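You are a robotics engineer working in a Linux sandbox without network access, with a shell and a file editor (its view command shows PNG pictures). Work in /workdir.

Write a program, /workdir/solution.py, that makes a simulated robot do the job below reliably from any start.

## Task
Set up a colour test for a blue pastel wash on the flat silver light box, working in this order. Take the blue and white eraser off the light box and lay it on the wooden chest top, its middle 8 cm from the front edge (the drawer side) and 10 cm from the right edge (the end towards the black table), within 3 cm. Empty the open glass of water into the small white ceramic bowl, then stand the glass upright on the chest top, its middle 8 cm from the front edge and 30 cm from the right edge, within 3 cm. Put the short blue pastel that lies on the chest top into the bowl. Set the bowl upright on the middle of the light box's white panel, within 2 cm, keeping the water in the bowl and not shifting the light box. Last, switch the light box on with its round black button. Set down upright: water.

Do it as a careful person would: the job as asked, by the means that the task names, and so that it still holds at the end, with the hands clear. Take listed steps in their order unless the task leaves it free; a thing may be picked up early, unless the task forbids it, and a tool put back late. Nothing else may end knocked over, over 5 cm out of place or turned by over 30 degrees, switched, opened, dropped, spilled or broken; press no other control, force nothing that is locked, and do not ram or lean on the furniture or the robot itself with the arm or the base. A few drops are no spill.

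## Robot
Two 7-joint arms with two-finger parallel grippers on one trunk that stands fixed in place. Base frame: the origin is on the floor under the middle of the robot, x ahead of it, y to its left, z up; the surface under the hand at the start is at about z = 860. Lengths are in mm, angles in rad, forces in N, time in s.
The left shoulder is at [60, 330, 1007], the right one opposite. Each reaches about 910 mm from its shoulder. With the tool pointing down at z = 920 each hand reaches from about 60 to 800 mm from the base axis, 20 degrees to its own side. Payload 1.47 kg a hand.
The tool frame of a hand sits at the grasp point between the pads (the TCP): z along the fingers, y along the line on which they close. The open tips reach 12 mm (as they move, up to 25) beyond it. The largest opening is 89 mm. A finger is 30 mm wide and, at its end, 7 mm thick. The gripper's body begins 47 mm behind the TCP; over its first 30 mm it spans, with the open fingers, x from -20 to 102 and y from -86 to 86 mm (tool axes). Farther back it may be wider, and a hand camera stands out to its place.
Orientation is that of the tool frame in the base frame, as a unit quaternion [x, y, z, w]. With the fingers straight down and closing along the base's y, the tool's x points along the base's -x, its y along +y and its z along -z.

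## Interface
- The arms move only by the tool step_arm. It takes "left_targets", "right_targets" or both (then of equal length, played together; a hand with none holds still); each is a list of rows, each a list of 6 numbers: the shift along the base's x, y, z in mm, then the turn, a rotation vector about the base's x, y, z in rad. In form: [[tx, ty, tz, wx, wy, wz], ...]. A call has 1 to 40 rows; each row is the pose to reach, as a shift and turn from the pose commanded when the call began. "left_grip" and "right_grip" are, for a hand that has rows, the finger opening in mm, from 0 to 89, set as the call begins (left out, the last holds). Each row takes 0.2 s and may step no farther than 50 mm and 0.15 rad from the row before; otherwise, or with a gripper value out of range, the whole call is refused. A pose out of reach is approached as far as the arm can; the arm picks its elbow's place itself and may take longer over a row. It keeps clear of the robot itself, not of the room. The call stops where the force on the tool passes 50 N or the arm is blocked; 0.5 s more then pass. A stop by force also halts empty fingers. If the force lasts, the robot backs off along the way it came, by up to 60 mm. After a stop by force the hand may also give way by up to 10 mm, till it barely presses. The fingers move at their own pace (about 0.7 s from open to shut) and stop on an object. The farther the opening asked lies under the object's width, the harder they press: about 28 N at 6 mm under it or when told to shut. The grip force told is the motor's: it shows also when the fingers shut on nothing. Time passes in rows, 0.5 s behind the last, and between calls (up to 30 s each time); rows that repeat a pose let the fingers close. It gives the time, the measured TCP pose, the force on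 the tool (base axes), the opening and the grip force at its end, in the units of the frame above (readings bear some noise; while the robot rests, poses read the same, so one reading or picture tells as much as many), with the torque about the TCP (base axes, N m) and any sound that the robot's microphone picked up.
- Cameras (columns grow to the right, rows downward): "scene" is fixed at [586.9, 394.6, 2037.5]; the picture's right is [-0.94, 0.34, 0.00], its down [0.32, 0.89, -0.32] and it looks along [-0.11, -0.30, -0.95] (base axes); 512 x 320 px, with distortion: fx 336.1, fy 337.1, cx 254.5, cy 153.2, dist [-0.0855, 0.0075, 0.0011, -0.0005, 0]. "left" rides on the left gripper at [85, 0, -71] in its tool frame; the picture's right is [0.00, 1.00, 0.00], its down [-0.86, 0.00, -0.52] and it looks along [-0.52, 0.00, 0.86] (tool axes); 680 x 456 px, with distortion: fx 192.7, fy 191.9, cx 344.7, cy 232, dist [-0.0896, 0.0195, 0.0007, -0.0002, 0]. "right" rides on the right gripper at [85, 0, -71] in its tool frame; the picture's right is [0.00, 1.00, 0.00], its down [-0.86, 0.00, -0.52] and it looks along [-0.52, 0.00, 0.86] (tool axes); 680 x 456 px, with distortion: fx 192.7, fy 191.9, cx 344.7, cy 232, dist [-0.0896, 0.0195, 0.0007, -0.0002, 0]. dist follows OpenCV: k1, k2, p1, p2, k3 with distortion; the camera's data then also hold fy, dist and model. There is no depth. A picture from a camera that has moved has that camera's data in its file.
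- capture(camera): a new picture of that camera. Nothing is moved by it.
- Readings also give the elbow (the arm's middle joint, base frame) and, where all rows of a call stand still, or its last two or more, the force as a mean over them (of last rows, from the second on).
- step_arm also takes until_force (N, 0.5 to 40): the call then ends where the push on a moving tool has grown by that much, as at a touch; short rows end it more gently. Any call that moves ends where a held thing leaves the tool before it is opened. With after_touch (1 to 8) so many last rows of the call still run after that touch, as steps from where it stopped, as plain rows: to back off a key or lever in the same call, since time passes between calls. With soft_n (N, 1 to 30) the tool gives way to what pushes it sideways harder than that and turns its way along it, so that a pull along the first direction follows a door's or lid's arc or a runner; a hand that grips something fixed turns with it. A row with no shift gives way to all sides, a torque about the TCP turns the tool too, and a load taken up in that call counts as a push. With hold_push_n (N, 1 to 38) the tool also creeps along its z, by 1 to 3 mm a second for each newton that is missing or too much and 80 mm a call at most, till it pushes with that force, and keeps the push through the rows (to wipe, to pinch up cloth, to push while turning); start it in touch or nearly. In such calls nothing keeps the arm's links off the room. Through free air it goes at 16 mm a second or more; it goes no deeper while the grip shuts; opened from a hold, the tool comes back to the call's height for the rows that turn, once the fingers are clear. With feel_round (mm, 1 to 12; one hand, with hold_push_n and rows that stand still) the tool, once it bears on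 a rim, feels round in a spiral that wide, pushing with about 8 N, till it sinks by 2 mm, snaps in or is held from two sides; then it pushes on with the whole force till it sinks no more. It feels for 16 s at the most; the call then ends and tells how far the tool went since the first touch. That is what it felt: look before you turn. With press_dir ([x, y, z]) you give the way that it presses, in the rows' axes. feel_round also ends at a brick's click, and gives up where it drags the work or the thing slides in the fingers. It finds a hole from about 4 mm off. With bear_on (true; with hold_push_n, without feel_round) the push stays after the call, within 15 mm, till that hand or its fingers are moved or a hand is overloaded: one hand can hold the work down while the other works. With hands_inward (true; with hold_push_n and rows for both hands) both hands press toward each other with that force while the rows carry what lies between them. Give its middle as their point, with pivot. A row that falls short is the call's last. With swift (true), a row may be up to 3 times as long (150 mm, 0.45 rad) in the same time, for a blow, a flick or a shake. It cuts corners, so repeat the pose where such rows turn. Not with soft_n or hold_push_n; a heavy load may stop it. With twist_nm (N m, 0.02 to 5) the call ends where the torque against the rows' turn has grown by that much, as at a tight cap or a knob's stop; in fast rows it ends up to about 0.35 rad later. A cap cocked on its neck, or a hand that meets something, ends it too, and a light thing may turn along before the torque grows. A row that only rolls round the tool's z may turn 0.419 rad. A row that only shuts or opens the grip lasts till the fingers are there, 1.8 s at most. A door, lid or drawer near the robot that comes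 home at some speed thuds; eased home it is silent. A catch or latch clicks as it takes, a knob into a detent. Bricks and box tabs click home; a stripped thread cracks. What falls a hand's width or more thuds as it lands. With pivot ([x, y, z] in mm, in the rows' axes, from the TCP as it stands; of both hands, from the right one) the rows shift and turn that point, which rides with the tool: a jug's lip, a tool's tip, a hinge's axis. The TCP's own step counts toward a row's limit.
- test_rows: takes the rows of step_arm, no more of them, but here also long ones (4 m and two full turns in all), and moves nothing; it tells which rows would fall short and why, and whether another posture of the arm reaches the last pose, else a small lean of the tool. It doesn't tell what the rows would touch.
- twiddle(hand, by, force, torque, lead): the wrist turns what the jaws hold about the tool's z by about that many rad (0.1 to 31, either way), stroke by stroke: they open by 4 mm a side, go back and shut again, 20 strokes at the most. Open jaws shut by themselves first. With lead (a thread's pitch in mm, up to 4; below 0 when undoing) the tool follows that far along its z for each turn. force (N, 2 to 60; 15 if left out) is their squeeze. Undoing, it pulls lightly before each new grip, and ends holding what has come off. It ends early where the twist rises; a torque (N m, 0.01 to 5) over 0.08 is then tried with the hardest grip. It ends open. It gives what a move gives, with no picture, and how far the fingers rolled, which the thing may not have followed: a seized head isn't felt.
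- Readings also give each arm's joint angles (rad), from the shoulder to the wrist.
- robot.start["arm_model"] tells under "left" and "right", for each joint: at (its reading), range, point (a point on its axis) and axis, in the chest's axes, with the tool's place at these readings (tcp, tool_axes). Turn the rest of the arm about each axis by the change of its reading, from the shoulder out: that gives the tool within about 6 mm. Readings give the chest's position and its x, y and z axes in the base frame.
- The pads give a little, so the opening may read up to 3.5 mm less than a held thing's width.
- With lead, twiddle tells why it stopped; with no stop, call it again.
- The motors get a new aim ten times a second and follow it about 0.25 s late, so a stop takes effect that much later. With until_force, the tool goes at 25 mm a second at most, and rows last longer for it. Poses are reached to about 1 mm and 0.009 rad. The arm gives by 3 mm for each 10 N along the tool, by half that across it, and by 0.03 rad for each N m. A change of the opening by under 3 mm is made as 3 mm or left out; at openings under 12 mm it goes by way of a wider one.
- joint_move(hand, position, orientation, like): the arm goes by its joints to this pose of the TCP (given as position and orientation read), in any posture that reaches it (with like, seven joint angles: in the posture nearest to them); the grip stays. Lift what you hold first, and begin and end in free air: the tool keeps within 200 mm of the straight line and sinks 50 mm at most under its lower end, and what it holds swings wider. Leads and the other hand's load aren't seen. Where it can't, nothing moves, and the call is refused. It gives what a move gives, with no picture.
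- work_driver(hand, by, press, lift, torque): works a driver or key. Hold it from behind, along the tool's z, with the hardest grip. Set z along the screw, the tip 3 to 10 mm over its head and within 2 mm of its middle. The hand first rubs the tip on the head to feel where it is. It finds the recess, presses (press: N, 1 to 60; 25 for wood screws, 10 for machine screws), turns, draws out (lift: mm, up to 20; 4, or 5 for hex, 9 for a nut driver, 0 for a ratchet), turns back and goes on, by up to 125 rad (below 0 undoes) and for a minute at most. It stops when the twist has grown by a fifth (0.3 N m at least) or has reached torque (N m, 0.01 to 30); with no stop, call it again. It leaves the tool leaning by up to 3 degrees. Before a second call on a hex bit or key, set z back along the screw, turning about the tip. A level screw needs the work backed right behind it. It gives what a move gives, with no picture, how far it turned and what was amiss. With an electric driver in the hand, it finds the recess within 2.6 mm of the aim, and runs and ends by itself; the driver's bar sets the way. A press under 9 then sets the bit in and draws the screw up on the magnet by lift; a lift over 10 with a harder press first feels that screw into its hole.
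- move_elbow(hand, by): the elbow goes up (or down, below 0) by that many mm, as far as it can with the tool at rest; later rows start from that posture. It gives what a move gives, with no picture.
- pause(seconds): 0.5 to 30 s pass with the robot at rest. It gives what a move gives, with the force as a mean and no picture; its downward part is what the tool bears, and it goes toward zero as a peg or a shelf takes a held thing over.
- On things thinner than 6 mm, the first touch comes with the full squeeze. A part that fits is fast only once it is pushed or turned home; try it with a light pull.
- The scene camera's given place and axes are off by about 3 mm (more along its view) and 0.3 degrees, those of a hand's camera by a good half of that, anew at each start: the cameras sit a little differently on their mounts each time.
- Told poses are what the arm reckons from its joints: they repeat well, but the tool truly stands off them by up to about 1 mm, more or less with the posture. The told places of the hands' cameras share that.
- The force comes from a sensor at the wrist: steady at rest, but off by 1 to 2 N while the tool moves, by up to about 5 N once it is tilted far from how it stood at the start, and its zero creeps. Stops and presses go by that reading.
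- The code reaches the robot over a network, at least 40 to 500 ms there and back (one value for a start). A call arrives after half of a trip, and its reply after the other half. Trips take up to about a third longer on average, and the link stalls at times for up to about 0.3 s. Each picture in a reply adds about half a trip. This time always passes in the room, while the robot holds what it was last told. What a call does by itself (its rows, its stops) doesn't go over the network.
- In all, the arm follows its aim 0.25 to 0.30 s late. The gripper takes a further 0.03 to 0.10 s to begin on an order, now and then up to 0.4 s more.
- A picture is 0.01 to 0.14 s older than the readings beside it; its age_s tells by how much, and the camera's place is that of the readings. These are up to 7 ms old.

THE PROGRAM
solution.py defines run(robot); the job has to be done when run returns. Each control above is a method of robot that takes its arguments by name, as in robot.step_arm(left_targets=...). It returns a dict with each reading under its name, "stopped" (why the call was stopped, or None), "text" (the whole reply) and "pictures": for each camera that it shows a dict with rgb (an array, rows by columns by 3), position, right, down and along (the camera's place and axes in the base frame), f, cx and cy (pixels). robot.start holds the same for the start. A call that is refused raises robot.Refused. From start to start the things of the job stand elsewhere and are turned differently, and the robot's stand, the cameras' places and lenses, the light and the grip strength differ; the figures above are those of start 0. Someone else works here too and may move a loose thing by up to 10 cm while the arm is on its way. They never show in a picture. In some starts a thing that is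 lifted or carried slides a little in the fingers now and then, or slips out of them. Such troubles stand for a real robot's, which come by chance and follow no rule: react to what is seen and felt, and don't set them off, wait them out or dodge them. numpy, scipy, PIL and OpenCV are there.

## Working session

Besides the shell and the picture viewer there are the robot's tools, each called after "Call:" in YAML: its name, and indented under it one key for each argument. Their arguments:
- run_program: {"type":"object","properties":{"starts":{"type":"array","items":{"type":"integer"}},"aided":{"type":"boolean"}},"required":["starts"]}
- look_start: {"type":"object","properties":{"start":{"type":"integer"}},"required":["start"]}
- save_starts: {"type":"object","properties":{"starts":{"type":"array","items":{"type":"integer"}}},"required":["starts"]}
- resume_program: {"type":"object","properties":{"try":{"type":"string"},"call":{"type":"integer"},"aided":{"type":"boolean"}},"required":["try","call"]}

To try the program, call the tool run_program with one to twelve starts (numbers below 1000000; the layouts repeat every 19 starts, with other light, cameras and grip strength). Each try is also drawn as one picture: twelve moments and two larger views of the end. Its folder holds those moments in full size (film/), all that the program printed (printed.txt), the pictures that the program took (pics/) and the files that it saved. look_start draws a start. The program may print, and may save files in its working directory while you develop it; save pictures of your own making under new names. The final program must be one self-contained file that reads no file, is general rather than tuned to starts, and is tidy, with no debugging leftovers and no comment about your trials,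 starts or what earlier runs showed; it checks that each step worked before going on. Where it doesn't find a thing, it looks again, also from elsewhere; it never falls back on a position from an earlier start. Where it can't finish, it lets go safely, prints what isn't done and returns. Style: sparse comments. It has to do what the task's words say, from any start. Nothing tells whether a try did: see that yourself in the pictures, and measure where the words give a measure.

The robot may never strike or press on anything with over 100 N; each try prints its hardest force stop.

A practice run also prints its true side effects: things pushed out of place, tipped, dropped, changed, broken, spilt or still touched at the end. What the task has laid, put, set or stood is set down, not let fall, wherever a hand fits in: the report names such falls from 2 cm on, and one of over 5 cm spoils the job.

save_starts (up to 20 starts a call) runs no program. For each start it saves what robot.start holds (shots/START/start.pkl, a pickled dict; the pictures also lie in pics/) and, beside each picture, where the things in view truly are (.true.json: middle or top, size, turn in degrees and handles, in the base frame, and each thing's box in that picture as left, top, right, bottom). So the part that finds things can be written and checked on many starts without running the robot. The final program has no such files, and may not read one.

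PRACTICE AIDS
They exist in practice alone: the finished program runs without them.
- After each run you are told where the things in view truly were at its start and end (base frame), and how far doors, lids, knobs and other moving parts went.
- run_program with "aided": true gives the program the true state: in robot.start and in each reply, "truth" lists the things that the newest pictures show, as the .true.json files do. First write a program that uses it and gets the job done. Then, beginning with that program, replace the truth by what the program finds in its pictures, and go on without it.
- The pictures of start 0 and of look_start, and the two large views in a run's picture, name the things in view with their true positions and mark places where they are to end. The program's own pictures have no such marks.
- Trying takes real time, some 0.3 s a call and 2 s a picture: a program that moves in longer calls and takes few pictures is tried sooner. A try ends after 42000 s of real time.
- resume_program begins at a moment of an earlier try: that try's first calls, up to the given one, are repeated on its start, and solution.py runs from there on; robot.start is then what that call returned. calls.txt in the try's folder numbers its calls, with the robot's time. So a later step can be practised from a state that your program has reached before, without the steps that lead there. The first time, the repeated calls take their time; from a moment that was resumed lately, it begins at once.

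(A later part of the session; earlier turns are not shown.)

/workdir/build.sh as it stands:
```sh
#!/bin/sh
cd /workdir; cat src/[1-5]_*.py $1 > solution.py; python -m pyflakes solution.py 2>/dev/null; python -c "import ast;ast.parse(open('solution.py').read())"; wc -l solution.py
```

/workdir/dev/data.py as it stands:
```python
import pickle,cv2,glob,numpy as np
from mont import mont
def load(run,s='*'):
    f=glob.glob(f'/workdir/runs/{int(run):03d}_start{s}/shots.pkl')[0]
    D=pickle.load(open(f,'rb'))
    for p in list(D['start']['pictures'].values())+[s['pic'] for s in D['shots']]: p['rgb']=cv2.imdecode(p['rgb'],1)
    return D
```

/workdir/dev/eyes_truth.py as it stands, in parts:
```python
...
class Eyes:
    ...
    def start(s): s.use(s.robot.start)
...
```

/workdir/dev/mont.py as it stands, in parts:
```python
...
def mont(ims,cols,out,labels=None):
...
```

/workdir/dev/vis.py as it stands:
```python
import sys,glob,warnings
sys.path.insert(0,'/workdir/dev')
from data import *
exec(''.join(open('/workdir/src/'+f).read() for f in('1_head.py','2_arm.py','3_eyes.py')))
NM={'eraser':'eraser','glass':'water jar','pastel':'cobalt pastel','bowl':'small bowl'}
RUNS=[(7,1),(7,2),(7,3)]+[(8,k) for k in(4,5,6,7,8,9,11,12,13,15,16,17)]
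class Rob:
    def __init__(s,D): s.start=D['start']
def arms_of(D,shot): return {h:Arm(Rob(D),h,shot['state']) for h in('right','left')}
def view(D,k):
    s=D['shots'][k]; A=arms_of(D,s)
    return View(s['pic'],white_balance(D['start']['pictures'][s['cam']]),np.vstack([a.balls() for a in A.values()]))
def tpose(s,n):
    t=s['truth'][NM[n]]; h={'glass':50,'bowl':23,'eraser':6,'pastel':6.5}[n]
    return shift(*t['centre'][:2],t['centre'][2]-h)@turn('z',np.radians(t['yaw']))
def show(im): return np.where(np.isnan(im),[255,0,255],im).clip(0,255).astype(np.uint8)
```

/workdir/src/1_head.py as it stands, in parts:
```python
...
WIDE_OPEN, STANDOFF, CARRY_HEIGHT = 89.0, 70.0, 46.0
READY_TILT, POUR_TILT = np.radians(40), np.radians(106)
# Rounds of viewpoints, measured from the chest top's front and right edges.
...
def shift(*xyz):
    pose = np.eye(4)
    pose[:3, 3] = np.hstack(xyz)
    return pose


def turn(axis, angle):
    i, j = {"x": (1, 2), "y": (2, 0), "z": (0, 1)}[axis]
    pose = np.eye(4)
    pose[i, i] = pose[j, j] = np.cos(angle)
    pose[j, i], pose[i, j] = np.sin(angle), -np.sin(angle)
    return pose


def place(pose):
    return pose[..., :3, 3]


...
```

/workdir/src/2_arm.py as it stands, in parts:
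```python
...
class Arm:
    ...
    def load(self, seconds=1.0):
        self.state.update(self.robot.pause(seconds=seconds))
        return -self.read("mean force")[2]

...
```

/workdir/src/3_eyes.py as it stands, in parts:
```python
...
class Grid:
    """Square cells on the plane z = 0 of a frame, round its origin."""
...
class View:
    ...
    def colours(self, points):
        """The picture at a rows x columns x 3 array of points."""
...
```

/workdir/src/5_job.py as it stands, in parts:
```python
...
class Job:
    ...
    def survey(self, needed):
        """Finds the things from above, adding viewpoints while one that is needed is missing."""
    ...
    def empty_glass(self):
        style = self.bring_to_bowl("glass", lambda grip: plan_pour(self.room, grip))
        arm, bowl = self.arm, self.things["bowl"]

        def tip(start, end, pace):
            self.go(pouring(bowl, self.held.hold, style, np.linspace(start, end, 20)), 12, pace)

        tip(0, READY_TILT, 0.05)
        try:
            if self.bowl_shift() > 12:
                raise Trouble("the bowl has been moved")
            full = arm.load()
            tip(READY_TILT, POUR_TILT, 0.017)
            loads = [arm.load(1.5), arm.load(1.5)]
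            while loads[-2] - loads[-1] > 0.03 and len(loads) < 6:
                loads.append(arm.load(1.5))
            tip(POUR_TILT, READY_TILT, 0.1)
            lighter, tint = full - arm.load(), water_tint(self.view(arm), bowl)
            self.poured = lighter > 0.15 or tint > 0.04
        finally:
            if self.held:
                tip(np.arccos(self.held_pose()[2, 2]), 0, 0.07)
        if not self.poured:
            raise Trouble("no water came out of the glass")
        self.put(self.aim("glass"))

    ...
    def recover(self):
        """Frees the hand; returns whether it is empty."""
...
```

View /tmp/a.png

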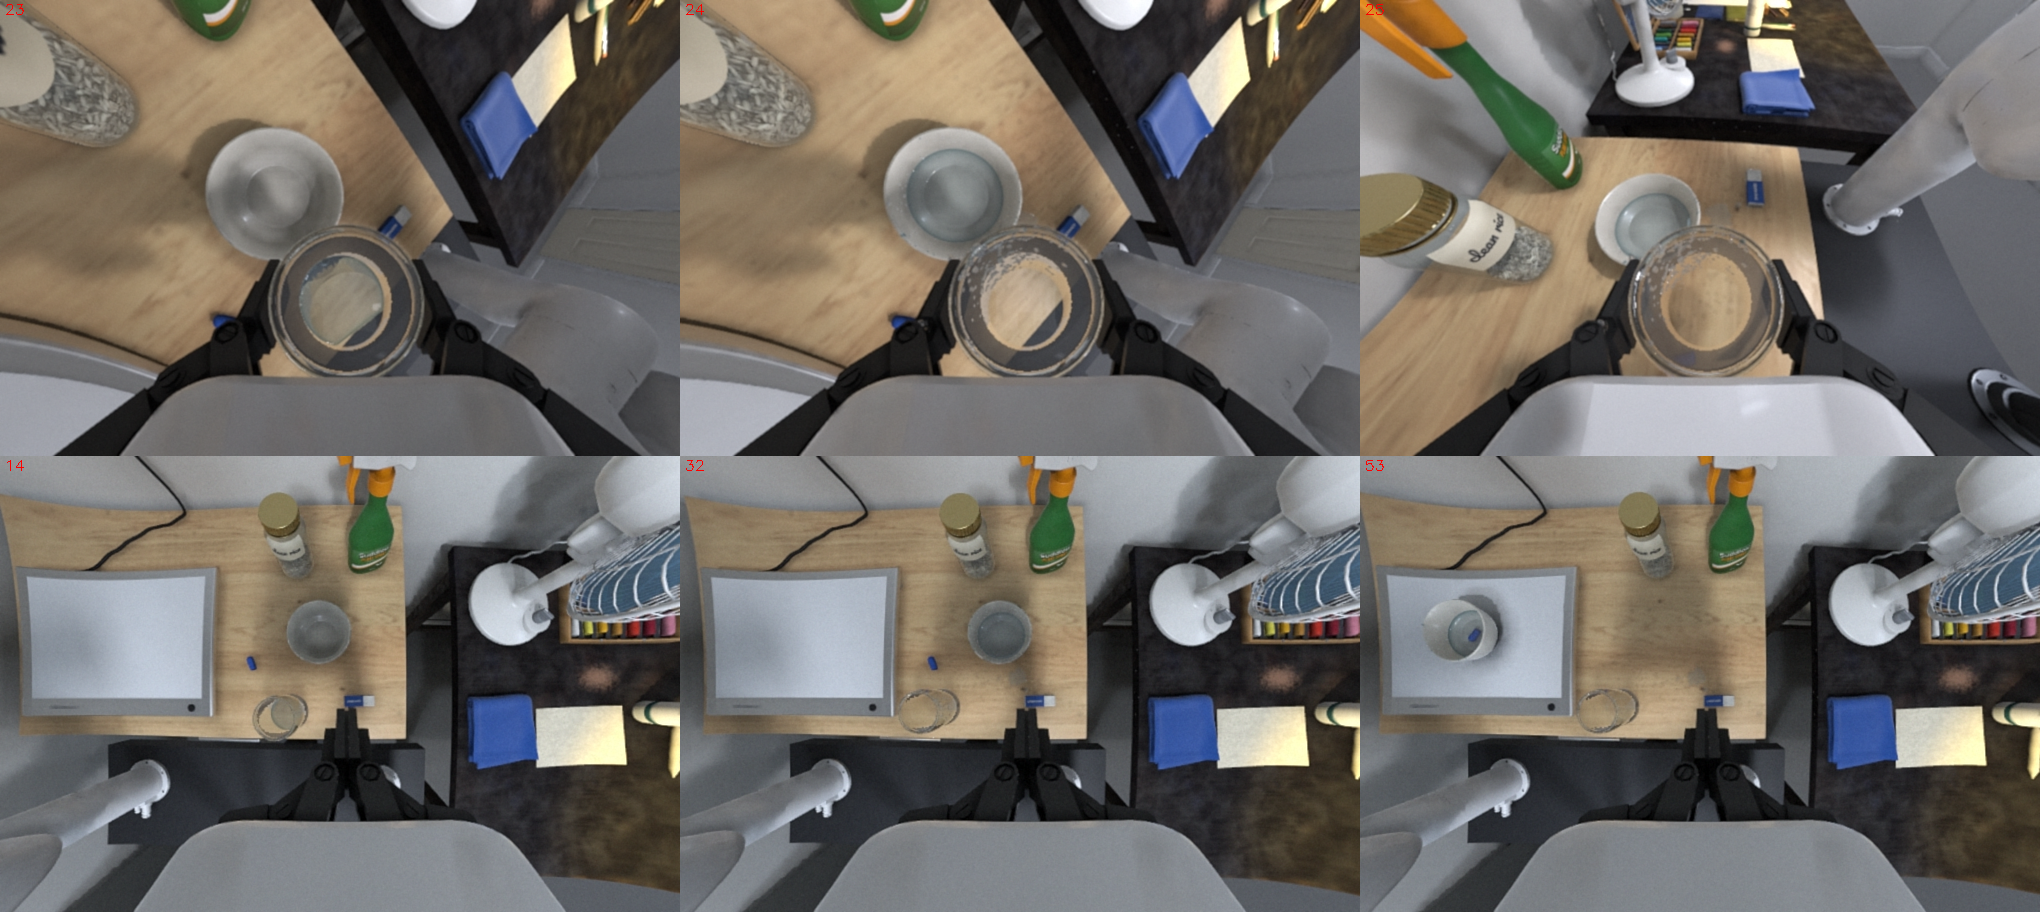

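```bash
cd /workdir/dev && cat > t_pud.py <<'E'
from vis import *
import re
warnings.simplefilter('ignore')
ims=[];L=[]
run=int(sys.argv[1])
for st in sorted(int(f.split('start')[1]) for f in glob.glob(f'/workdir/runs/{run:03d}_start*')):
    D=load(run,st); S=D['shots']
    kp=[k for k,s in enumerate(S) if s['stack']=='work/empty_glass/view'][-1]
    sv=[k for k,s in enumerate(S) if 'survey' in s['stack']]
    b=tpose(S[kp],'bowl'); g=S[kp]['truth']['water jar']['centre']
    fr=shift(place(b))@turn('z',np.arctan2(g[1]-b[1,3],g[0]-b[0,3]))@shift(45,0,0)
    G=Grid(fr,(115,80),0.7)
    be=[k for k in sv if k<kp][-3:]; af=[k for k in sv if k>kp][2:5]
    A=np.nanmean([view(D,k).colours(G.points) for k in be[1:]],0); B=np.nanmean([view(D,k).colours(G.points) for k in af[1:]],0)
    d=np.log(B+10)-np.log(A+10); d-=np.nanmedian(d,(0,1))
    ims+=[show(B),show(128+700*cv2.GaussianBlur(d,(5,5),1.5))]; L+=[st,'']
mont(ims,8,'/tmp/a.png',L)
E
python t_pud.py 10
```

```text
(no output)
```

View /tmp/a.png

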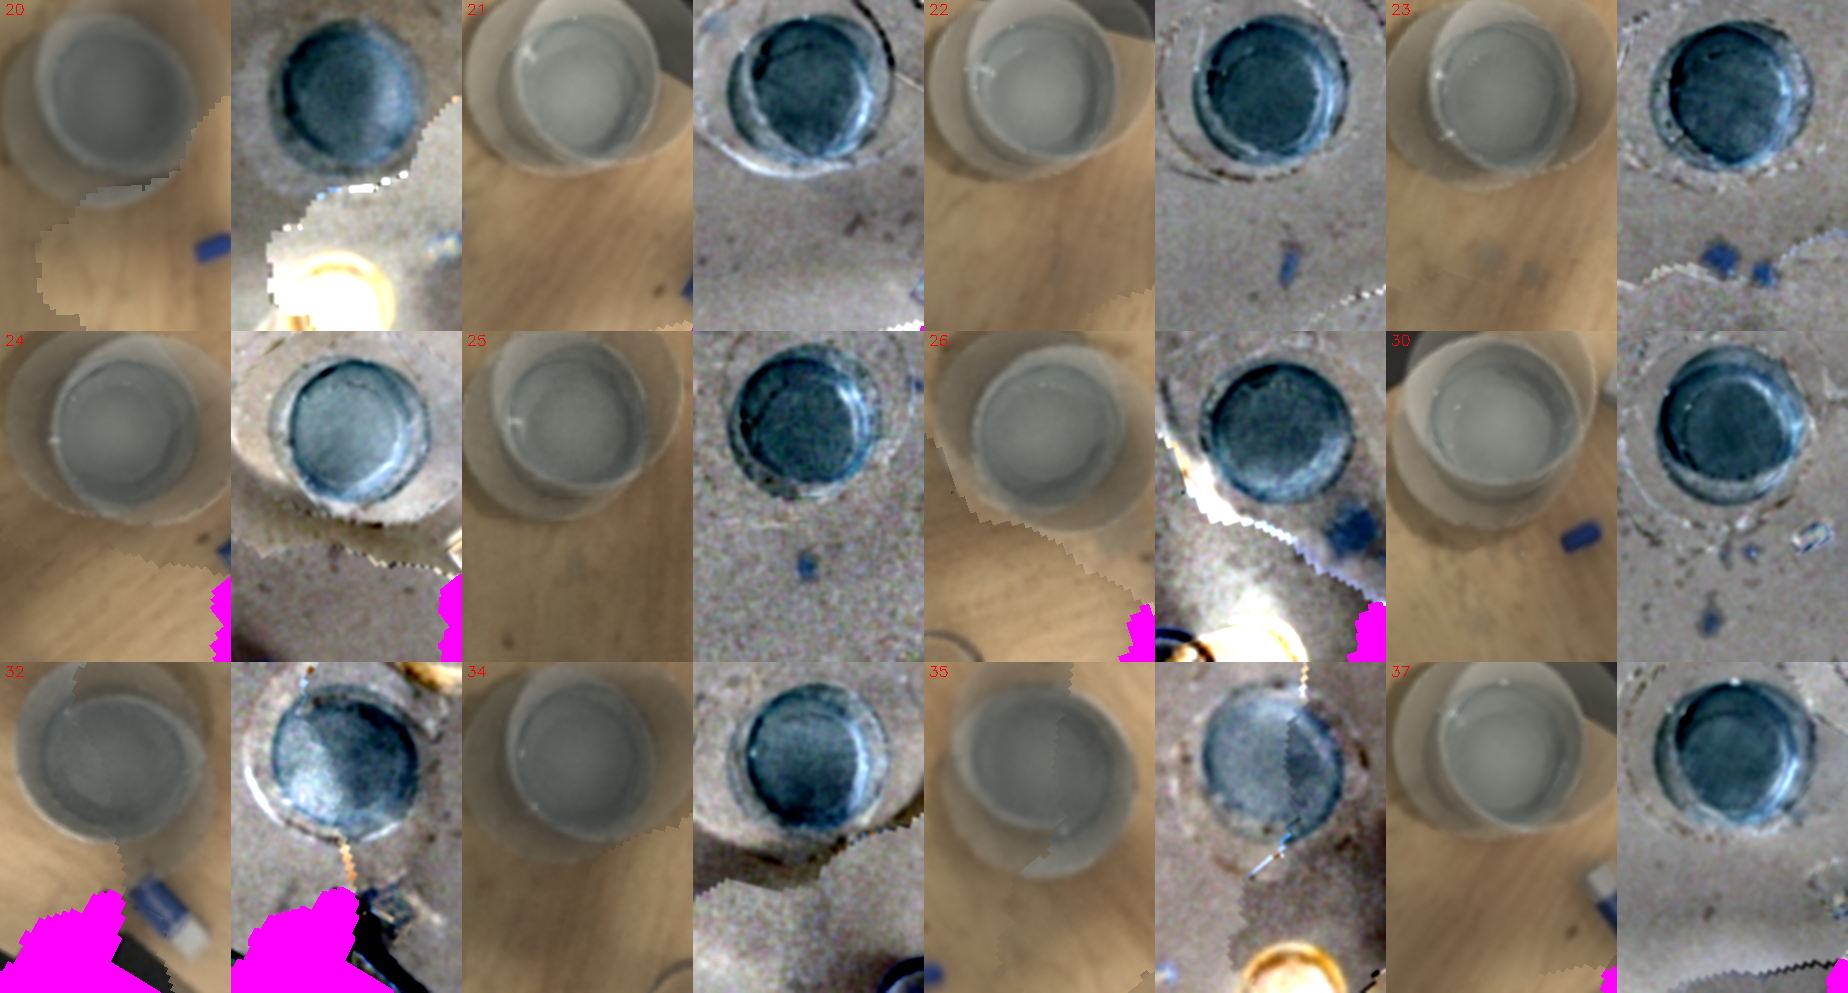

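```bash
cd /workdir && sed -i 's/tip(READY_TILT, POUR_TILT, 0.017)/tip(READY_TILT, POUR_TILT, POUR_PACE)/' src/5_job.py && sed -i 's/^READY_TILT, POUR_TILT = np.radians(40), np.radians(106)/READY_TILT, POUR_TILT, POUR_PACE = np.radians(40), np.radians(106), 0.06/' src/1_head.py && cat dev/hooks.py > dev/hooks_pour.py && cat >> dev/hooks_pour.py <<'E'
def _run(robot):
    global POUR_PACE
    import os
    POUR_PACE=[0.036,0.055,0.085,0.135][int(robot.start['pictures']['scene']['rgb'].astype(int).sum())%4]
    print('PACE',POUR_PACE)
    job=Job(robot); job.survey({'glass','bowl'})
    for _ in range(3):
        try: job.empty_glass()
        except Trouble as t: print(t); job.recover()
        job.survey({'glass','bowl'})
        if job.poured: break
E
./build.sh dev/hooks_pour.py
```

```text
1287 solution.py
```

Call:
run_program:
  starts: [22,23,25,26,30,21,41,42,44,45,49,40]
  aided: true

```text
start 22: the program ran to its end; ended at 154 s after 71 calls; force stops 0; side effects: none; picture: runs/011_start22/film.png
truly, at the start (base frame, mm): eraser middle [469.0, 240.0, 888.0], turned -90.0 degrees; chest top top [534.0, 60.0, 860.0], turned -90.0 degrees; water jar middle [347.0, -28.0, 910.0], turned -92.0 degrees; small bowl middle [490.0, -308.0, 883.0], turned 57.0 degrees; cobalt pastel middle [507.0, -33.0, 866.0], turned -37.0 degrees; light box top top [489.0, 240.0, 882.0], turned -90.0 degrees; light box power button middle [340.0, 75.0, 882.0], slid to -0.0 (shut 0.0, open 2.0); light box middle [480.0, 240.0, 871.0], turned -90.0 degrees; plant sprayer trigger middle [639.0, -251.0, 1040.0], turned to -0.0 degrees (shut 0.0, open 20.0); jar lid middle [650.0, -140.0, 984.0], turned -90.0 degrees
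truly, at the end (base frame, mm): eraser middle [469.0, 240.0, 888.0], turned -90.0 degrees; chest top top [534.0, 60.0, 860.0], turned -90.0 degrees; water jar middle [355.0, -66.0, 910.0], turned -161.0 degrees; small bowl middle [490.0, -308.0, 883.0], turned 57.0 degrees; cobalt pastel middle [507.0, -33.0, 866.0], turned -37.0 degrees; light box top top [489.0, 240.0, 882.0], turned -90.0 degrees; light box middle [480.0, 240.0, 871.0], turned -90.0 degrees
truly, parts that move: light box power button slides from 0 (shut) to 2 (open) mm: -0 at the start, -0 to -0 on the way, -0 at the end; plant sprayer trigger turns from 0 (shut) to 20 (open) degrees: -0 at the start, -0 to -0 on the way, -0 at the end; top chest drawer slides from 0 (shut) to 413 (open) mm: 0 at the start, 0 to 0 on the way, 0 at the end; second chest drawer slides from 0 (shut) to 413 (open) mm: 0 at the start, 0 to 0 on the way, 0 at the end; desk fan vanes turns from 0 (shut) to 180 (open) degrees: 0 at the start, 0 to 0 on the way, -0 at the end; desk fan speed dial turns from 0 (shut) to 120 (open) degrees: 0 at the start, 0 to 0 on the way, 0 at the end
PACE 0.055
real 640 s, cpu 44 s, 23 shots {'test_rows': 39, 'step_arm': 392, 'joint_move': 7, 'capture': 30, 'pause': 32}

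start 23: the program ran to its end; ended at 132 s after 71 calls; force stops 0; side effects: none; picture: runs/011_start23/film.png
truly, at the start (base frame, mm): eraser middle [419.0, 240.0, 888.0], turned -90.0 degrees; chest top top [484.0, 60.0, 860.0], turned -90.0 degrees; water jar middle [562.0, -30.0, 910.0], turned -91.0 degrees; small bowl middle [455.0, -246.0, 883.0], turned 13.0 degrees; cobalt pastel middle [249.0, -179.0, 866.0], turned 114.0 degrees; light box top top [439.0, 240.0, 882.0], turned -90.0 degrees; light box power button middle [290.0, 75.0, 882.0], slid to -0.0 (shut 0.0, open 2.0); light box middle [430.0, 240.0, 871.0], turned -90.0 degrees; plant sprayer trigger middle [589.0, -251.0, 1040.0], turned to -0.0 degrees (shut 0.0, open 20.0); jar lid middle [600.0, -140.0, 984.0], turned -90.0 degrees; plant sprayer middle [600.0, -280.0, 972.0], turned -70.0 degrees; rice jar middle [600.0, -140.0, 924.0], turned -90.0 degrees
truly, at the end (base frame, mm): eraser middle [419.0, 240.0, 888.0], turned -90.0 degrees; chest top top [484.0, 60.0, 860.0], turned -90.0 degrees; water jar middle [306.0, -70.0, 910.0], turned -107.0 degrees; small bowl middle [455.0, -246.0, 883.0], turned 13.0 degrees; cobalt pastel middle [249.0, -179.0, 866.0], turned 114.0 degrees; light box top top [439.0, 240.0, 882.0], turned -90.0 degrees; light box middle [430.0, 240.0, 871.0], turned -90.0 degrees; plant sprayer trigger middle [589.0, -251.0, 1040.0], turned to -0.0 degrees (shut 0.0, open 20.0); desk fan vanes middle [520.0, -682.0, 1065.0], turned to 0.0 degrees (shut 0.0, open 180.0)
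truly, parts that move: light box power button slides from 0 (shut) to 2 (open) mm: -0 at the start, -0 to -0 on the way, -0 at the end; plant sprayer trigger turns from 0 (shut) to 20 (open) degrees: -0 at the start, -0 to -0 on the way, -0 at the end; desk fan vanes turns from 0 (shut) to 180 (open) degrees: 0 at the start, 0 to 0 on the way, 0 at the end; top chest drawer slides from 0 (shut) to 413 (open) mm: 0 at the start, 0 to 0 on the way, 0 at the end
PACE 0.135
real 419 s, cpu 27 s, 23 shots {'test_rows': 28, 'step_arm': 193, 'joint_move': 9, 'capture': 33, 'pause': 62}

start 25: the program ran to its end; ended at 142 s after 70 calls; force stops 0; side effects: none; picture: runs/011_start25/film.png
truly, at the start (base frame, mm): eraser middle [469.0, 290.0, 888.0], turned -90.0 degrees; chest top top [534.0, 110.0, 860.0], turned -90.0 degrees; water jar middle [520.0, 0.0, 910.0], turned -90.0 degrees; small bowl middle [510.0, -241.0, 883.0], turned -138.0 degrees; cobalt pastel middle [308.0, -99.0, 866.0], turned -49.0 degrees; light box top top [489.0, 290.0, 882.0], turned -90.0 degrees; light box power button middle [340.0, 125.0, 882.0], slid to -0.0 (shut 0.0, open 2.0); light box middle [480.0, 290.0, 871.0], turned -90.0 degrees; plant sprayer trigger middle [639.0, -201.0, 1040.0], turned to -0.0 degrees (shut 0.0, open 20.0); jar lid middle [650.0, -90.0, 984.0], turned -90.0 degrees; plant sprayer middle [650.0, -230.0, 972.0], turned -70.0 degrees; top chest drawer middle [467.0, 110.0, 756.0], slid to 0.0 (shut 0.0, open 413.0); rice jar middle [650.0, -90.0, 924.0], turned -90.0 degrees
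truly, at the end (base frame, mm): eraser middle [469.0, 290.0, 888.0], turned -90.0 degrees; chest top top [534.0, 110.0, 860.0], turned -90.0 degrees; water jar middle [361.0, -5.0, 910.0], turned -141.0 degrees; small bowl middle [510.0, -241.0, 883.0], turned -138.0 degrees; cobalt pastel middle [308.0, -99.0, 866.0], turned -49.0 degrees; light box top top [489.0, 290.0, 882.0], turned -90.0 degrees; light box middle [480.0, 290.0, 871.0], turned -90.0 degrees; desk fan vanes middle [570.0, -632.0, 1065.0], turned to 0.0 degrees (shut 0.0, open 180.0)
truly, parts that move: light box power button slides from 0 (shut) to 2 (open) mm: -0 at the start, -0 to -0 on the way, -0 at the end; plant sprayer trigger turns from 0 (shut) to 20 (open) degrees: -0 at the start, -0 to -0 on the way, -0 at the end; top chest drawer slides from 0 (shut) to 413 (open) mm: 0 at the start, 0 to 0 on the way, 0 at the end; desk fan vanes turns from 0 (shut) to 180 (open) degrees: 0 at the start, 0 to 0 on the way, 0 at the end; second chest drawer slides from 0 (shut) to 413 (open) mm: 0 at the start, 0 to 0 on the way, 0 at the end
PACE 0.036
real 658 s, cpu 32 s, 23 shots {'test_rows': 29, 'step_arm': 455, 'joint_move': 6, 'capture': 29, 'pause': 19}

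start 26: the program ran to its end; ended at 134 s after 69 calls; force stops 0; side effects: none; picture: runs/011_start26/film.png
truly, at the start (base frame, mm): eraser middle [419.0, 240.0, 888.0], turned -90.0 degrees; chest top top [484.0, 60.0, 860.0], turned -90.0 degrees; water jar middle [282.0, -130.0, 910.0], turned 117.0 degrees; small bowl middle [436.0, -193.0, 883.0], turned -111.0 degrees; cobalt pastel middle [383.0, -47.0, 866.0], turned -158.0 degrees; light box top top [439.0, 240.0, 882.0], turned -90.0 degrees; light box power button middle [290.0, 75.0, 882.0], slid to -0.0 (shut 0.0, open 2.0); light box middle [430.0, 240.0, 871.0], turned -90.0 degrees; plant sprayer trigger middle [589.0, -251.0, 1040.0], turned to -0.0 degrees (shut 0.0, open 20.0); jar lid middle [600.0, -140.0, 984.0], turned -90.0 degrees; plant sprayer middle [600.0, -280.0, 972.0], turned -70.0 degrees; rice jar middle [600.0, -140.0, 924.0], turned -90.0 degrees; light box plug middle [748.0, 120.0, 1000.0], turned -90.0 degrees
truly, at the end (base frame, mm): eraser middle [419.0, 240.0, 888.0], turned -90.0 degrees; chest top top [484.0, 60.0, 860.0], turned -90.0 degrees; water jar middle [292.0, -68.0, 910.0], turned 152.0 degrees; small bowl middle [436.0, -193.0, 883.0], turned -111.0 degrees; cobalt pastel middle [383.0, -47.0, 866.0], turned -158.0 degrees; light box top top [439.0, 240.0, 882.0], turned -90.0 degrees; light box middle [430.0, 240.0, 871.0], turned -90.0 degrees; plant sprayer trigger middle [589.0, -251.0, 1040.0], turned to -0.0 degrees (shut 0.0, open 20.0); desk fan vanes middle [520.0, -682.0, 1065.0], turned to 0.0 degrees (shut 0.0, open 180.0)
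truly, parts that move: light box power button slides from 0 (shut) to 2 (open) mm: -0 at the start, -0 to -0 on the way, -0 at the end; plant sprayer trigger turns from 0 (shut) to 20 (open) degrees: -0 at the start, -0 to -0 on the way, -0 at the end; desk fan vanes turns from 0 (shut) to 180 (open) degrees: 0 at the start, 0 to 0 on the way, 0 at the end; top chest drawer slides from 0 (shut) to 413 (open) mm: 0 at the start, 0 to 0 on the way, 0 at the end; second chest drawer slides from 0 (shut) to 413 (open) mm: 0 at the start, 0 to 0 on the way, 0 at the end
PACE 0.055
real 642 s, cpu 28 s, 23 shots {'test_rows': 24, 'step_arm': 432, 'joint_move': 8, 'capture': 27, 'pause': 41}

start 30: the program ran to its end; ended at 150 s after 71 calls; force stops 0; side effects: none; picture: runs/011_start30/film.png
truly, at the start (base frame, mm): eraser middle [519.0, 290.0, 888.0], turned -90.0 degrees; chest top top [584.0, 110.0, 860.0], turned -90.0 degrees; water jar middle [601.0, -29.0, 910.0], turned -87.0 degrees; small bowl middle [496.0, -249.0, 883.0], turned -80.0 degrees; cobalt pastel middle [488.0, -159.0, 866.0], turned -8.0 degrees; light box top top [539.0, 290.0, 882.0], turned -90.0 degrees; light box power button middle [390.0, 125.0, 882.0], slid to -0.0 (shut 0.0, open 2.0); light box middle [530.0, 290.0, 871.0], turned -90.0 degrees; plant sprayer trigger middle [690.0, -201.0, 1040.0], turned to -0.0 degrees (shut 0.0, open 20.0); jar lid middle [700.0, -90.0, 984.0], turned -90.0 degrees; plant sprayer middle [700.0, -230.0, 972.0], turned -70.0 degrees
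truly, at the end (base frame, mm): eraser middle [519.0, 290.0, 888.0], turned -90.0 degrees; chest top top [584.0, 110.0, 860.0], turned -90.0 degrees; water jar middle [403.0, -15.0, 910.0], turned -87.0 degrees; small bowl middle [496.0, -249.0, 883.0], turned -80.0 degrees; cobalt pastel middle [488.0, -159.0, 866.0], turned -8.0 degrees; light box top top [539.0, 290.0, 882.0], turned -90.0 degrees; light box middle [530.0, 290.0, 871.0], turned -90.0 degrees
truly, parts that move: light box power button slides from 0 (shut) to 2 (open) mm: -0 at the start, -0 to -0 on the way, -0 at the end; plant sprayer trigger turns from 0 (shut) to 20 (open) degrees: -0 at the start, -0 to -0 on the way, -0 at the end; top chest drawer slides from 0 (shut) to 413 (open) mm: 0 at the start, 0 to 0 on the way, 0 at the end; second chest drawer slides from 0 (shut) to 413 (open) mm: 0 at the start, 0 to 0 on the way, 0 at the end; desk fan vanes turns from 0 (shut) to 180 (open) degrees: 0 at the start, 0 to 0 on the way, 0 at the end
PACE 0.085
real 566 s, cpu 29 s, 23 shots {'test_rows': 31, 'step_arm': 334, 'joint_move': 9, 'capture': 38, 'pause': 51}

start 21: the program ran to its end; ended at 133 s after 71 calls; force stops 0; side effects: none; picture: runs/011_start21/film.png
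truly, at the start (base frame, mm): eraser middle [469.0, 290.0, 888.0], turned -90.0 degrees; chest top top [534.0, 110.0, 860.0], turned -90.0 degrees; water jar middle [520.0, 0.0, 910.0], turned -90.0 degrees; small bowl middle [496.0, -270.0, 883.0], turned -13.0 degrees; cobalt pastel middle [530.0, -148.0, 866.0], turned 94.0 degrees; light box top top [489.0, 290.0, 882.0], turned -90.0 degrees; light box power button middle [340.0, 125.0, 882.0], slid to -0.0 (shut 0.0, open 2.0); light box middle [480.0, 290.0, 871.0], turned -90.0 degrees; plant sprayer trigger middle [640.0, -201.0, 1040.0], turned to -0.0 degrees (shut 0.0, open 20.0); jar lid middle [650.0, -90.0, 984.0], turned -90.0 degrees; plant sprayer middle [650.0, -230.0, 972.0], turned -70.0 degrees; rice jar middle [650.0, -90.0, 924.0], turned -90.0 degrees
truly, at the end (base frame, mm): eraser middle [469.0, 290.0, 888.0], turned -90.0 degrees; chest top top [534.0, 110.0, 860.0], turned -90.0 degrees; water jar middle [352.0, -18.0, 910.0], turned -90.0 degrees; small bowl middle [496.0, -270.0, 883.0], turned -13.0 degrees; cobalt pastel middle [530.0, -148.0, 866.0], turned 94.0 degrees; light box top top [489.0, 290.0, 882.0], turned -90.0 degrees; light box middle [480.0, 290.0, 871.0], turned -90.0 degrees; desk fan vanes middle [570.0, -632.0, 1065.0], turned to 0.0 degrees (shut 0.0, open 180.0)
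truly, parts that move: light box power button slides from 0 (shut) to 2 (open) mm: -0 at the start, -0 to -0 on the way, -0 at the end; plant sprayer trigger turns from 0 (shut) to 20 (open) degrees: -0 at the start, -0 to -0 on the way, -0 at the end; desk fan vanes turns from 0 (shut) to 180 (open) degrees: 0 at the start, 0 to 0 on the way, 0 at the end; top chest drawer slides from 0 (shut) to 413 (open) mm: 0 at the start, 0 to 0 on the way, 0 at the end; second chest drawer slides from 0 (shut) to 413 (open) mm: 0 at the start, 0 to 0 on the way, 0 at the end; desk fan speed dial turns from 0 (shut) to 120 (open) degrees: 0 at the start, 0 to 0 on the way, 0 at the end
PACE 0.135
real 554 s, cpu 36 s, 23 shots {'test_rows': 34, 'step_arm': 294, 'joint_move': 8, 'capture': 33, 'pause': 61}

start 41: the program ran to its end; ended at 151 s after 71 calls; force stops 0; side effects: none; picture: runs/011_start41/film.png
truly, at the start (base frame, mm): eraser middle [469.0, 240.0, 888.0], turned -90.0 degrees; chest top top [534.0, 60.0, 860.0], turned -90.0 degrees; water jar middle [347.0, -28.0, 910.0], turned -92.0 degrees; small bowl middle [490.0, -308.0, 883.0], turned 57.0 degrees; cobalt pastel middle [507.0, -33.0, 866.0], turned -37.0 degrees; light box top top [489.0, 240.0, 882.0], turned -90.0 degrees; light box power button middle [340.0, 75.0, 882.0], slid to -0.0 (shut 0.0, open 2.0); light box middle [480.0, 240.0, 871.0], turned -90.0 degrees; plant sprayer trigger middle [639.0, -251.0, 1040.0], turned to -0.0 degrees (shut 0.0, open 20.0); jar lid middle [650.0, -140.0, 984.0], turned -90.0 degrees; plant sprayer middle [650.0, -280.0, 972.0], turned -70.0 degrees
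truly, at the end (base frame, mm): eraser middle [469.0, 240.0, 888.0], turned -90.0 degrees; chest top top [534.0, 60.0, 860.0], turned -90.0 degrees; water jar middle [354.0, -68.0, 910.0], turned -126.0 degrees; small bowl middle [490.0, -308.0, 883.0], turned 57.0 degrees; cobalt pastel middle [507.0, -33.0, 866.0], turned -37.0 degrees; light box top top [489.0, 240.0, 882.0], turned -90.0 degrees; light box middle [480.0, 240.0, 871.0], turned -90.0 degrees
truly, parts that move: light box power button slides from 0 (shut) to 2 (open) mm: -0 at the start, -0 to -0 on the way, -0 at the end; plant sprayer trigger turns from 0 (shut) to 20 (open) degrees: -0 at the start, -0 to -0 on the way, -0 at the end; top chest drawer slides from 0 (shut) to 413 (open) mm: 0 at the start, 0 to 0 on the way, 0 at the end; second chest drawer slides from 0 (shut) to 413 (open) mm: 0 at the start, 0 to 0 on the way, 0 at the end; desk fan vanes turns from 0 (shut) to 180 (open) degrees: 0 at the start, 0 to 0 on the way, 0 at the end; desk fan speed dial turns from 0 (shut) to 120 (open) degrees: 0 at the start, 0 to 0 on the way, 0 at the end
PACE 0.036
real 667 s, cpu 41 s, 23 shots {'test_rows': 38, 'step_arm': 450, 'joint_move': 7, 'capture': 28, 'pause': 14}

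start 42: the program ran to its end; ended at 142 s after 70 calls; force stops 0; side effects: none; picture: runs/011_start42/film.png
truly, at the start (base frame, mm): eraser middle [419.0, 240.0, 888.0], turned -90.0 degrees; chest top top [484.0, 60.0, 860.0], turned -90.0 degrees; water jar middle [562.0, -30.0, 910.0], turned -91.0 degrees; small bowl middle [455.0, -246.0, 883.0], turned 13.0 degrees; cobalt pastel middle [249.0, -179.0, 866.0], turned 114.0 degrees; light box top top [439.0, 240.0, 882.0], turned -90.0 degrees; light box power button middle [290.0, 75.0, 882.0], slid to -0.0 (shut 0.0, open 2.0); light box middle [430.0, 240.0, 871.0], turned -90.0 degrees; plant sprayer trigger middle [590.0, -251.0, 1040.0], turned to -0.0 degrees (shut 0.0, open 20.0); jar lid middle [600.0, -140.0, 984.0], turned -90.0 degrees; plant sprayer middle [600.0, -280.0, 972.0], turned -70.0 degrees; rice jar middle [600.0, -140.0, 924.0], turned -90.0 degrees; light box plug middle [748.0, 120.0, 1000.0], turned -90.0 degrees
truly, at the end (base frame, mm): eraser middle [419.0, 240.0, 888.0], turned -90.0 degrees; chest top top [484.0, 60.0, 860.0], turned -90.0 degrees; water jar middle [306.0, -67.0, 910.0], turned -116.0 degrees; small bowl middle [455.0, -246.0, 883.0], turned 13.0 degrees; cobalt pastel middle [249.0, -179.0, 866.0], turned 114.0 degrees; light box top top [439.0, 240.0, 882.0], turned -90.0 degrees; light box middle [430.0, 240.0, 871.0], turned -90.0 degrees; plant sprayer trigger middle [590.0, -251.0, 1040.0], turned to -0.0 degrees (shut 0.0, open 20.0); desk fan vanes middle [520.0, -682.0, 1065.0], turned to 0.0 degrees (shut 0.0, open 180.0)
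truly, parts that move: light box power button slides from 0 (shut) to 2 (open) mm: -0 at the start, -0 to -0 on the way, -0 at the end; plant sprayer trigger turns from 0 (shut) to 20 (open) degrees: -0 at the start, -0 to -0 on the way, -0 at the end; desk fan vanes turns from 0 (shut) to 180 (open) degrees: 0 at the start, 0 to 0 on the way, 0 at the end; top chest drawer slides from 0 (shut) to 413 (open) mm: 0 at the start, 0 to 0 on the way, 0 at the end
PACE 0.036
real 666 s, cpu 29 s, 23 shots {'test_rows': 28, 'step_arm': 468, 'joint_move': 6, 'capture': 27, 'pause': 22}

start 44: the program ran to its end; ended at 157 s after 75 calls; force stops 0; side effects: something was spilt; picture: runs/011_start44/film.png
truly, at the start (base frame, mm): eraser middle [469.0, 290.0, 888.0], turned -90.0 degrees; chest top top [534.0, 110.0, 860.0], turned -90.0 degrees; water jar middle [520.0, 0.0, 910.0], turned -90.0 degrees; small bowl middle [510.0, -241.0, 883.0], turned -138.0 degrees; cobalt pastel middle [308.0, -99.0, 866.0], turned -49.0 degrees; light box top top [489.0, 290.0, 882.0], turned -90.0 degrees; light box power button middle [340.0, 125.0, 882.0], slid to -0.0 (shut 0.0, open 2.0); light box middle [480.0, 290.0, 871.0], turned -90.0 degrees; plant sprayer trigger middle [639.0, -201.0, 1040.0], turned to -0.0 degrees (shut 0.0, open 20.0); jar lid middle [650.0, -90.0, 984.0], turned -90.0 degrees; plant sprayer middle [650.0, -230.0, 972.0], turned -70.0 degrees; rice jar middle [650.0, -90.0, 924.0], turned -90.0 degrees
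truly, at the end (base frame, mm): eraser middle [469.0, 290.0, 888.0], turned -90.0 degrees; chest top top [534.0, 110.0, 860.0], turned -90.0 degrees; water jar middle [360.0, -8.0, 910.0], turned -124.0 degrees; small bowl middle [510.0, -241.0, 883.0], turned -138.0 degrees; cobalt pastel middle [308.0, -99.0, 866.0], turned -49.0 degrees; light box top top [489.0, 290.0, 882.0], turned -90.0 degrees; light box middle [480.0, 290.0, 871.0], turned -90.0 degrees; desk fan vanes middle [570.0, -632.0, 1065.0], turned to 0.0 degrees (shut 0.0, open 180.0)
truly, parts that move: light box power button slides from 0 (shut) to 2 (open) mm: -0 at the start, -0 to -0 on the way, -0 at the end; plant sprayer trigger turns from 0 (shut) to 20 (open) degrees: -0 at the start, -0 to -0 on the way, -0 at the end; desk fan vanes turns from 0 (shut) to 180 (open) degrees: 0 at the start, 0 to 0 on the way, 0 at the end; top chest drawer slides from 0 (shut) to 413 (open) mm: 0 at the start, 0 to 0 on the way, 0 at the end; second chest drawer slides from 0 (shut) to 413 (open) mm: 0 at the start, 0 to 0 on the way, 0 at the end
PACE 0.135
real 631 s, cpu 40 s, 23 shots {'test_rows': 45, 'step_arm': 345, 'joint_move': 8, 'capture': 36, 'pause': 58}

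start 45: the program ran to its end; ended at 129 s after 73 calls; force stops 0; side effects: none; picture: runs/011_start45/film.png
truly, at the start (base frame, mm): eraser middle [419.0, 240.0, 888.0], turned -90.0 degrees; chest top top [484.0, 60.0, 860.0], turned -90.0 degrees; water jar middle [282.0, -130.0, 910.0], turned 117.0 degrees; small bowl middle [436.0, -193.0, 883.0], turned -111.0 degrees; cobalt pastel middle [383.0, -47.0, 866.0], turned -158.0 degrees; light box top top [439.0, 240.0, 882.0], turned -90.0 degrees; light box power button middle [290.0, 75.0, 882.0], slid to -0.0 (shut 0.0, open 2.0); light box middle [430.0, 240.0, 871.0], turned -90.0 degrees; plant sprayer trigger middle [589.0, -251.0, 1040.0], turned to -0.0 degrees (shut 0.0, open 20.0); jar lid middle [600.0, -140.0, 984.0], turned -90.0 degrees; plant sprayer middle [600.0, -280.0, 972.0], turned -70.0 degrees; rice jar middle [600.0, -140.0, 924.0], turned -90.0 degrees; light box plug middle [748.0, 120.0, 1000.0], turned -90.0 degrees
truly, at the end (base frame, mm): eraser middle [419.0, 240.0, 888.0], turned -90.0 degrees; chest top top [484.0, 60.0, 860.0], turned -90.0 degrees; water jar middle [291.0, -77.0, 910.0], turned 152.0 degrees; small bowl middle [436.0, -193.0, 883.0], turned -111.0 degrees; cobalt pastel middle [383.0, -47.0, 866.0], turned -158.0 degrees; light box top top [439.0, 240.0, 882.0], turned -90.0 degrees; light box middle [430.0, 240.0, 871.0], turned -90.0 degrees; plant sprayer trigger middle [589.0, -251.0, 1040.0], turned to -0.0 degrees (shut 0.0, open 20.0); desk fan vanes middle [520.0, -682.0, 1065.0], turned to 0.0 degrees (shut 0.0, open 180.0)
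truly, parts that move: light box power button slides from 0 (shut) to 2 (open) mm: -0 at the start, -0 to -0 on the way, -0 at the end; plant sprayer trigger turns from 0 (shut) to 20 (open) degrees: -0 at the start, -0 to -0 on the way, -0 at the end; desk fan vanes turns from 0 (shut) to 180 (open) degrees: 0 at the start, 0 to 0 on the way, 0 at the end; top chest drawer slides from 0 (shut) to 413 (open) mm: 0 at the start, 0 to 0 on the way, 0 at the end; second chest drawer slides from 0 (shut) to 413 (open) mm: 0 at the start, 0 to 0 on the way, 0 at the end
PACE 0.036
real 639 s, cpu 24 s, 23 shots {'test_rows': 24, 'step_arm': 472, 'joint_move': 6, 'capture': 26, 'pause': 18}

start 49: the program ran to its end; ended at 132 s after 75 calls; force stops 0; side effects: none; picture: runs/011_start49/film.png
truly, at the start (base frame, mm): eraser middle [519.0, 290.0, 888.0], turned -90.0 degrees; chest top top [584.0, 110.0, 860.0], turned -90.0 degrees; water jar middle [601.0, -29.0, 910.0], turned -87.0 degrees; small bowl middle [496.0, -249.0, 883.0], turned -80.0 degrees; cobalt pastel middle [488.0, -159.0, 866.0], turned -8.0 degrees; light box top top [539.0, 290.0, 882.0], turned -90.0 degrees; light box power button middle [390.0, 125.0, 882.0], slid to -0.0 (shut 0.0, open 2.0); light box middle [530.0, 290.0, 871.0], turned -90.0 degrees; plant sprayer trigger middle [690.0, -201.0, 1040.0], turned to -0.0 degrees (shut 0.0, open 20.0); jar lid middle [700.0, -90.0, 984.0], turned -90.0 degrees; top chest drawer middle [517.0, 110.0, 756.0], slid to 0.0 (shut 0.0, open 413.0)
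truly, at the end (base frame, mm): eraser middle [519.0, 290.0, 888.0], turned -90.0 degrees; chest top top [584.0, 110.0, 860.0], turned -90.0 degrees; water jar middle [403.0, -18.0, 910.0], turned -87.0 degrees; small bowl middle [496.0, -249.0, 883.0], turned -80.0 degrees; cobalt pastel middle [488.0, -159.0, 866.0], turned -8.0 degrees; light box top top [539.0, 290.0, 882.0], turned -90.0 degrees; light box middle [530.0, 290.0, 871.0], turned -90.0 degrees
truly, parts that move: light box power button slides from 0 (shut) to 2 (open) mm: -0 at the start, -0 to -0 on the way, -0 at the end; plant sprayer trigger turns from 0 (shut) to 20 (open) degrees: -0 at the start, -0 to -0 on the way, -0 at the end; top chest drawer slides from 0 (shut) to 413 (open) mm: 0 at the start, 0 to 0 on the way, 0 at the end; second chest drawer slides from 0 (shut) to 413 (open) mm: 0 at the start, 0 to 0 on the way, 0 at the end; desk fan vanes turns from 0 (shut) to 180 (open) degrees: 0 at the start, 0 to 0 on the way, 0 at the end
PACE 0.135
real 571 s, cpu 32 s, 23 shots {'test_rows': 35, 'step_arm': 307, 'joint_move': 9, 'capture': 34, 'pause': 63}

start 40: the program ran to its end; ended at 241 s after 106 calls; force stops 0; side effects: none; picture: runs/011_start40/film.png
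truly, at the start (base frame, mm): eraser middle [469.0, 290.0, 888.0], turned -90.0 degrees; chest top top [534.0, 110.0, 860.0], turned -90.0 degrees; water jar middle [520.0, 0.0, 910.0], turned -90.0 degrees; small bowl middle [496.0, -270.0, 883.0], turned -13.0 degrees; cobalt pastel middle [530.0, -148.0, 866.0], turned 94.0 degrees; light box top top [489.0, 290.0, 882.0], turned -90.0 degrees; light box power button middle [340.0, 125.0, 882.0], slid to -0.0 (shut 0.0, open 2.0); light box middle [480.0, 290.0, 871.0], turned -90.0 degrees; plant sprayer trigger middle [640.0, -201.0, 1040.0], turned to -0.0 degrees (shut 0.0, open 20.0); jar lid middle [650.0, -90.0, 984.0], turned -90.0 degrees; rice jar middle [650.0, -90.0, 924.0], turned -90.0 degrees; plant sprayer middle [650.0, -230.0, 972.0], turned -70.0 degrees; top chest drawer middle [467.0, 110.0, 756.0], slid to 0.0 (shut 0.0, open 413.0)
truly, at the end (base frame, mm): eraser middle [469.0, 290.0, 888.0], turned -90.0 degrees; chest top top [534.0, 110.0, 860.0], turned -90.0 degrees; water jar middle [528.0, 2.0, 910.0], turned -97.0 degrees; small bowl middle [496.0, -270.0, 883.0], turned -13.0 degrees; cobalt pastel middle [530.0, -148.0, 866.0], turned 94.0 degrees; light box top top [489.0, 290.0, 882.0], turned -90.0 degrees; light box power button middle [340.0, 125.0, 882.0], slid to -0.0 (shut 0.0, open 2.0); light box middle [480.0, 290.0, 871.0], turned -90.0 degrees; desk fan vanes middle [570.0, -632.0, 1065.0], turned to 0.0 degrees (shut 0.0, open 180.0)
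truly, parts that move: light box power button slides from 0 (shut) to 2 (open) mm: -0 at the start, -0 to -0 on the way, -0 at the end; plant sprayer trigger turns from 0 (shut) to 20 (open) degrees: -0 at the start, -0 to -0 on the way, -0 at the end; top chest drawer slides from 0 (shut) to 413 (open) mm: 0 at the start, 0 to 0 on the way, 0 at the end; desk fan vanes turns from 0 (shut) to 180 (open) degrees: 0 at the start, 0 to 0 on the way, 0 at the end; second chest drawer slides from 0 (shut) to 413 (open) mm: 0 at the start, 0 to 0 on the way, 0 at the end
PACE 0.055
the glass slid down in the fingers
!! 62 empty_glass/bring_to_bowl/carry/go stopped in row 9 (right hand): the held thing left the tool; the commanded pose is now the measured one
the glass slipped out of the fingers
the glass slid down in the fingers
real 546 s, cpu 98 s, 37 shots {'test_rows': 86, 'step_arm': 186, 'joint_move': 7, 'capture': 51, 'pause': 17}
```

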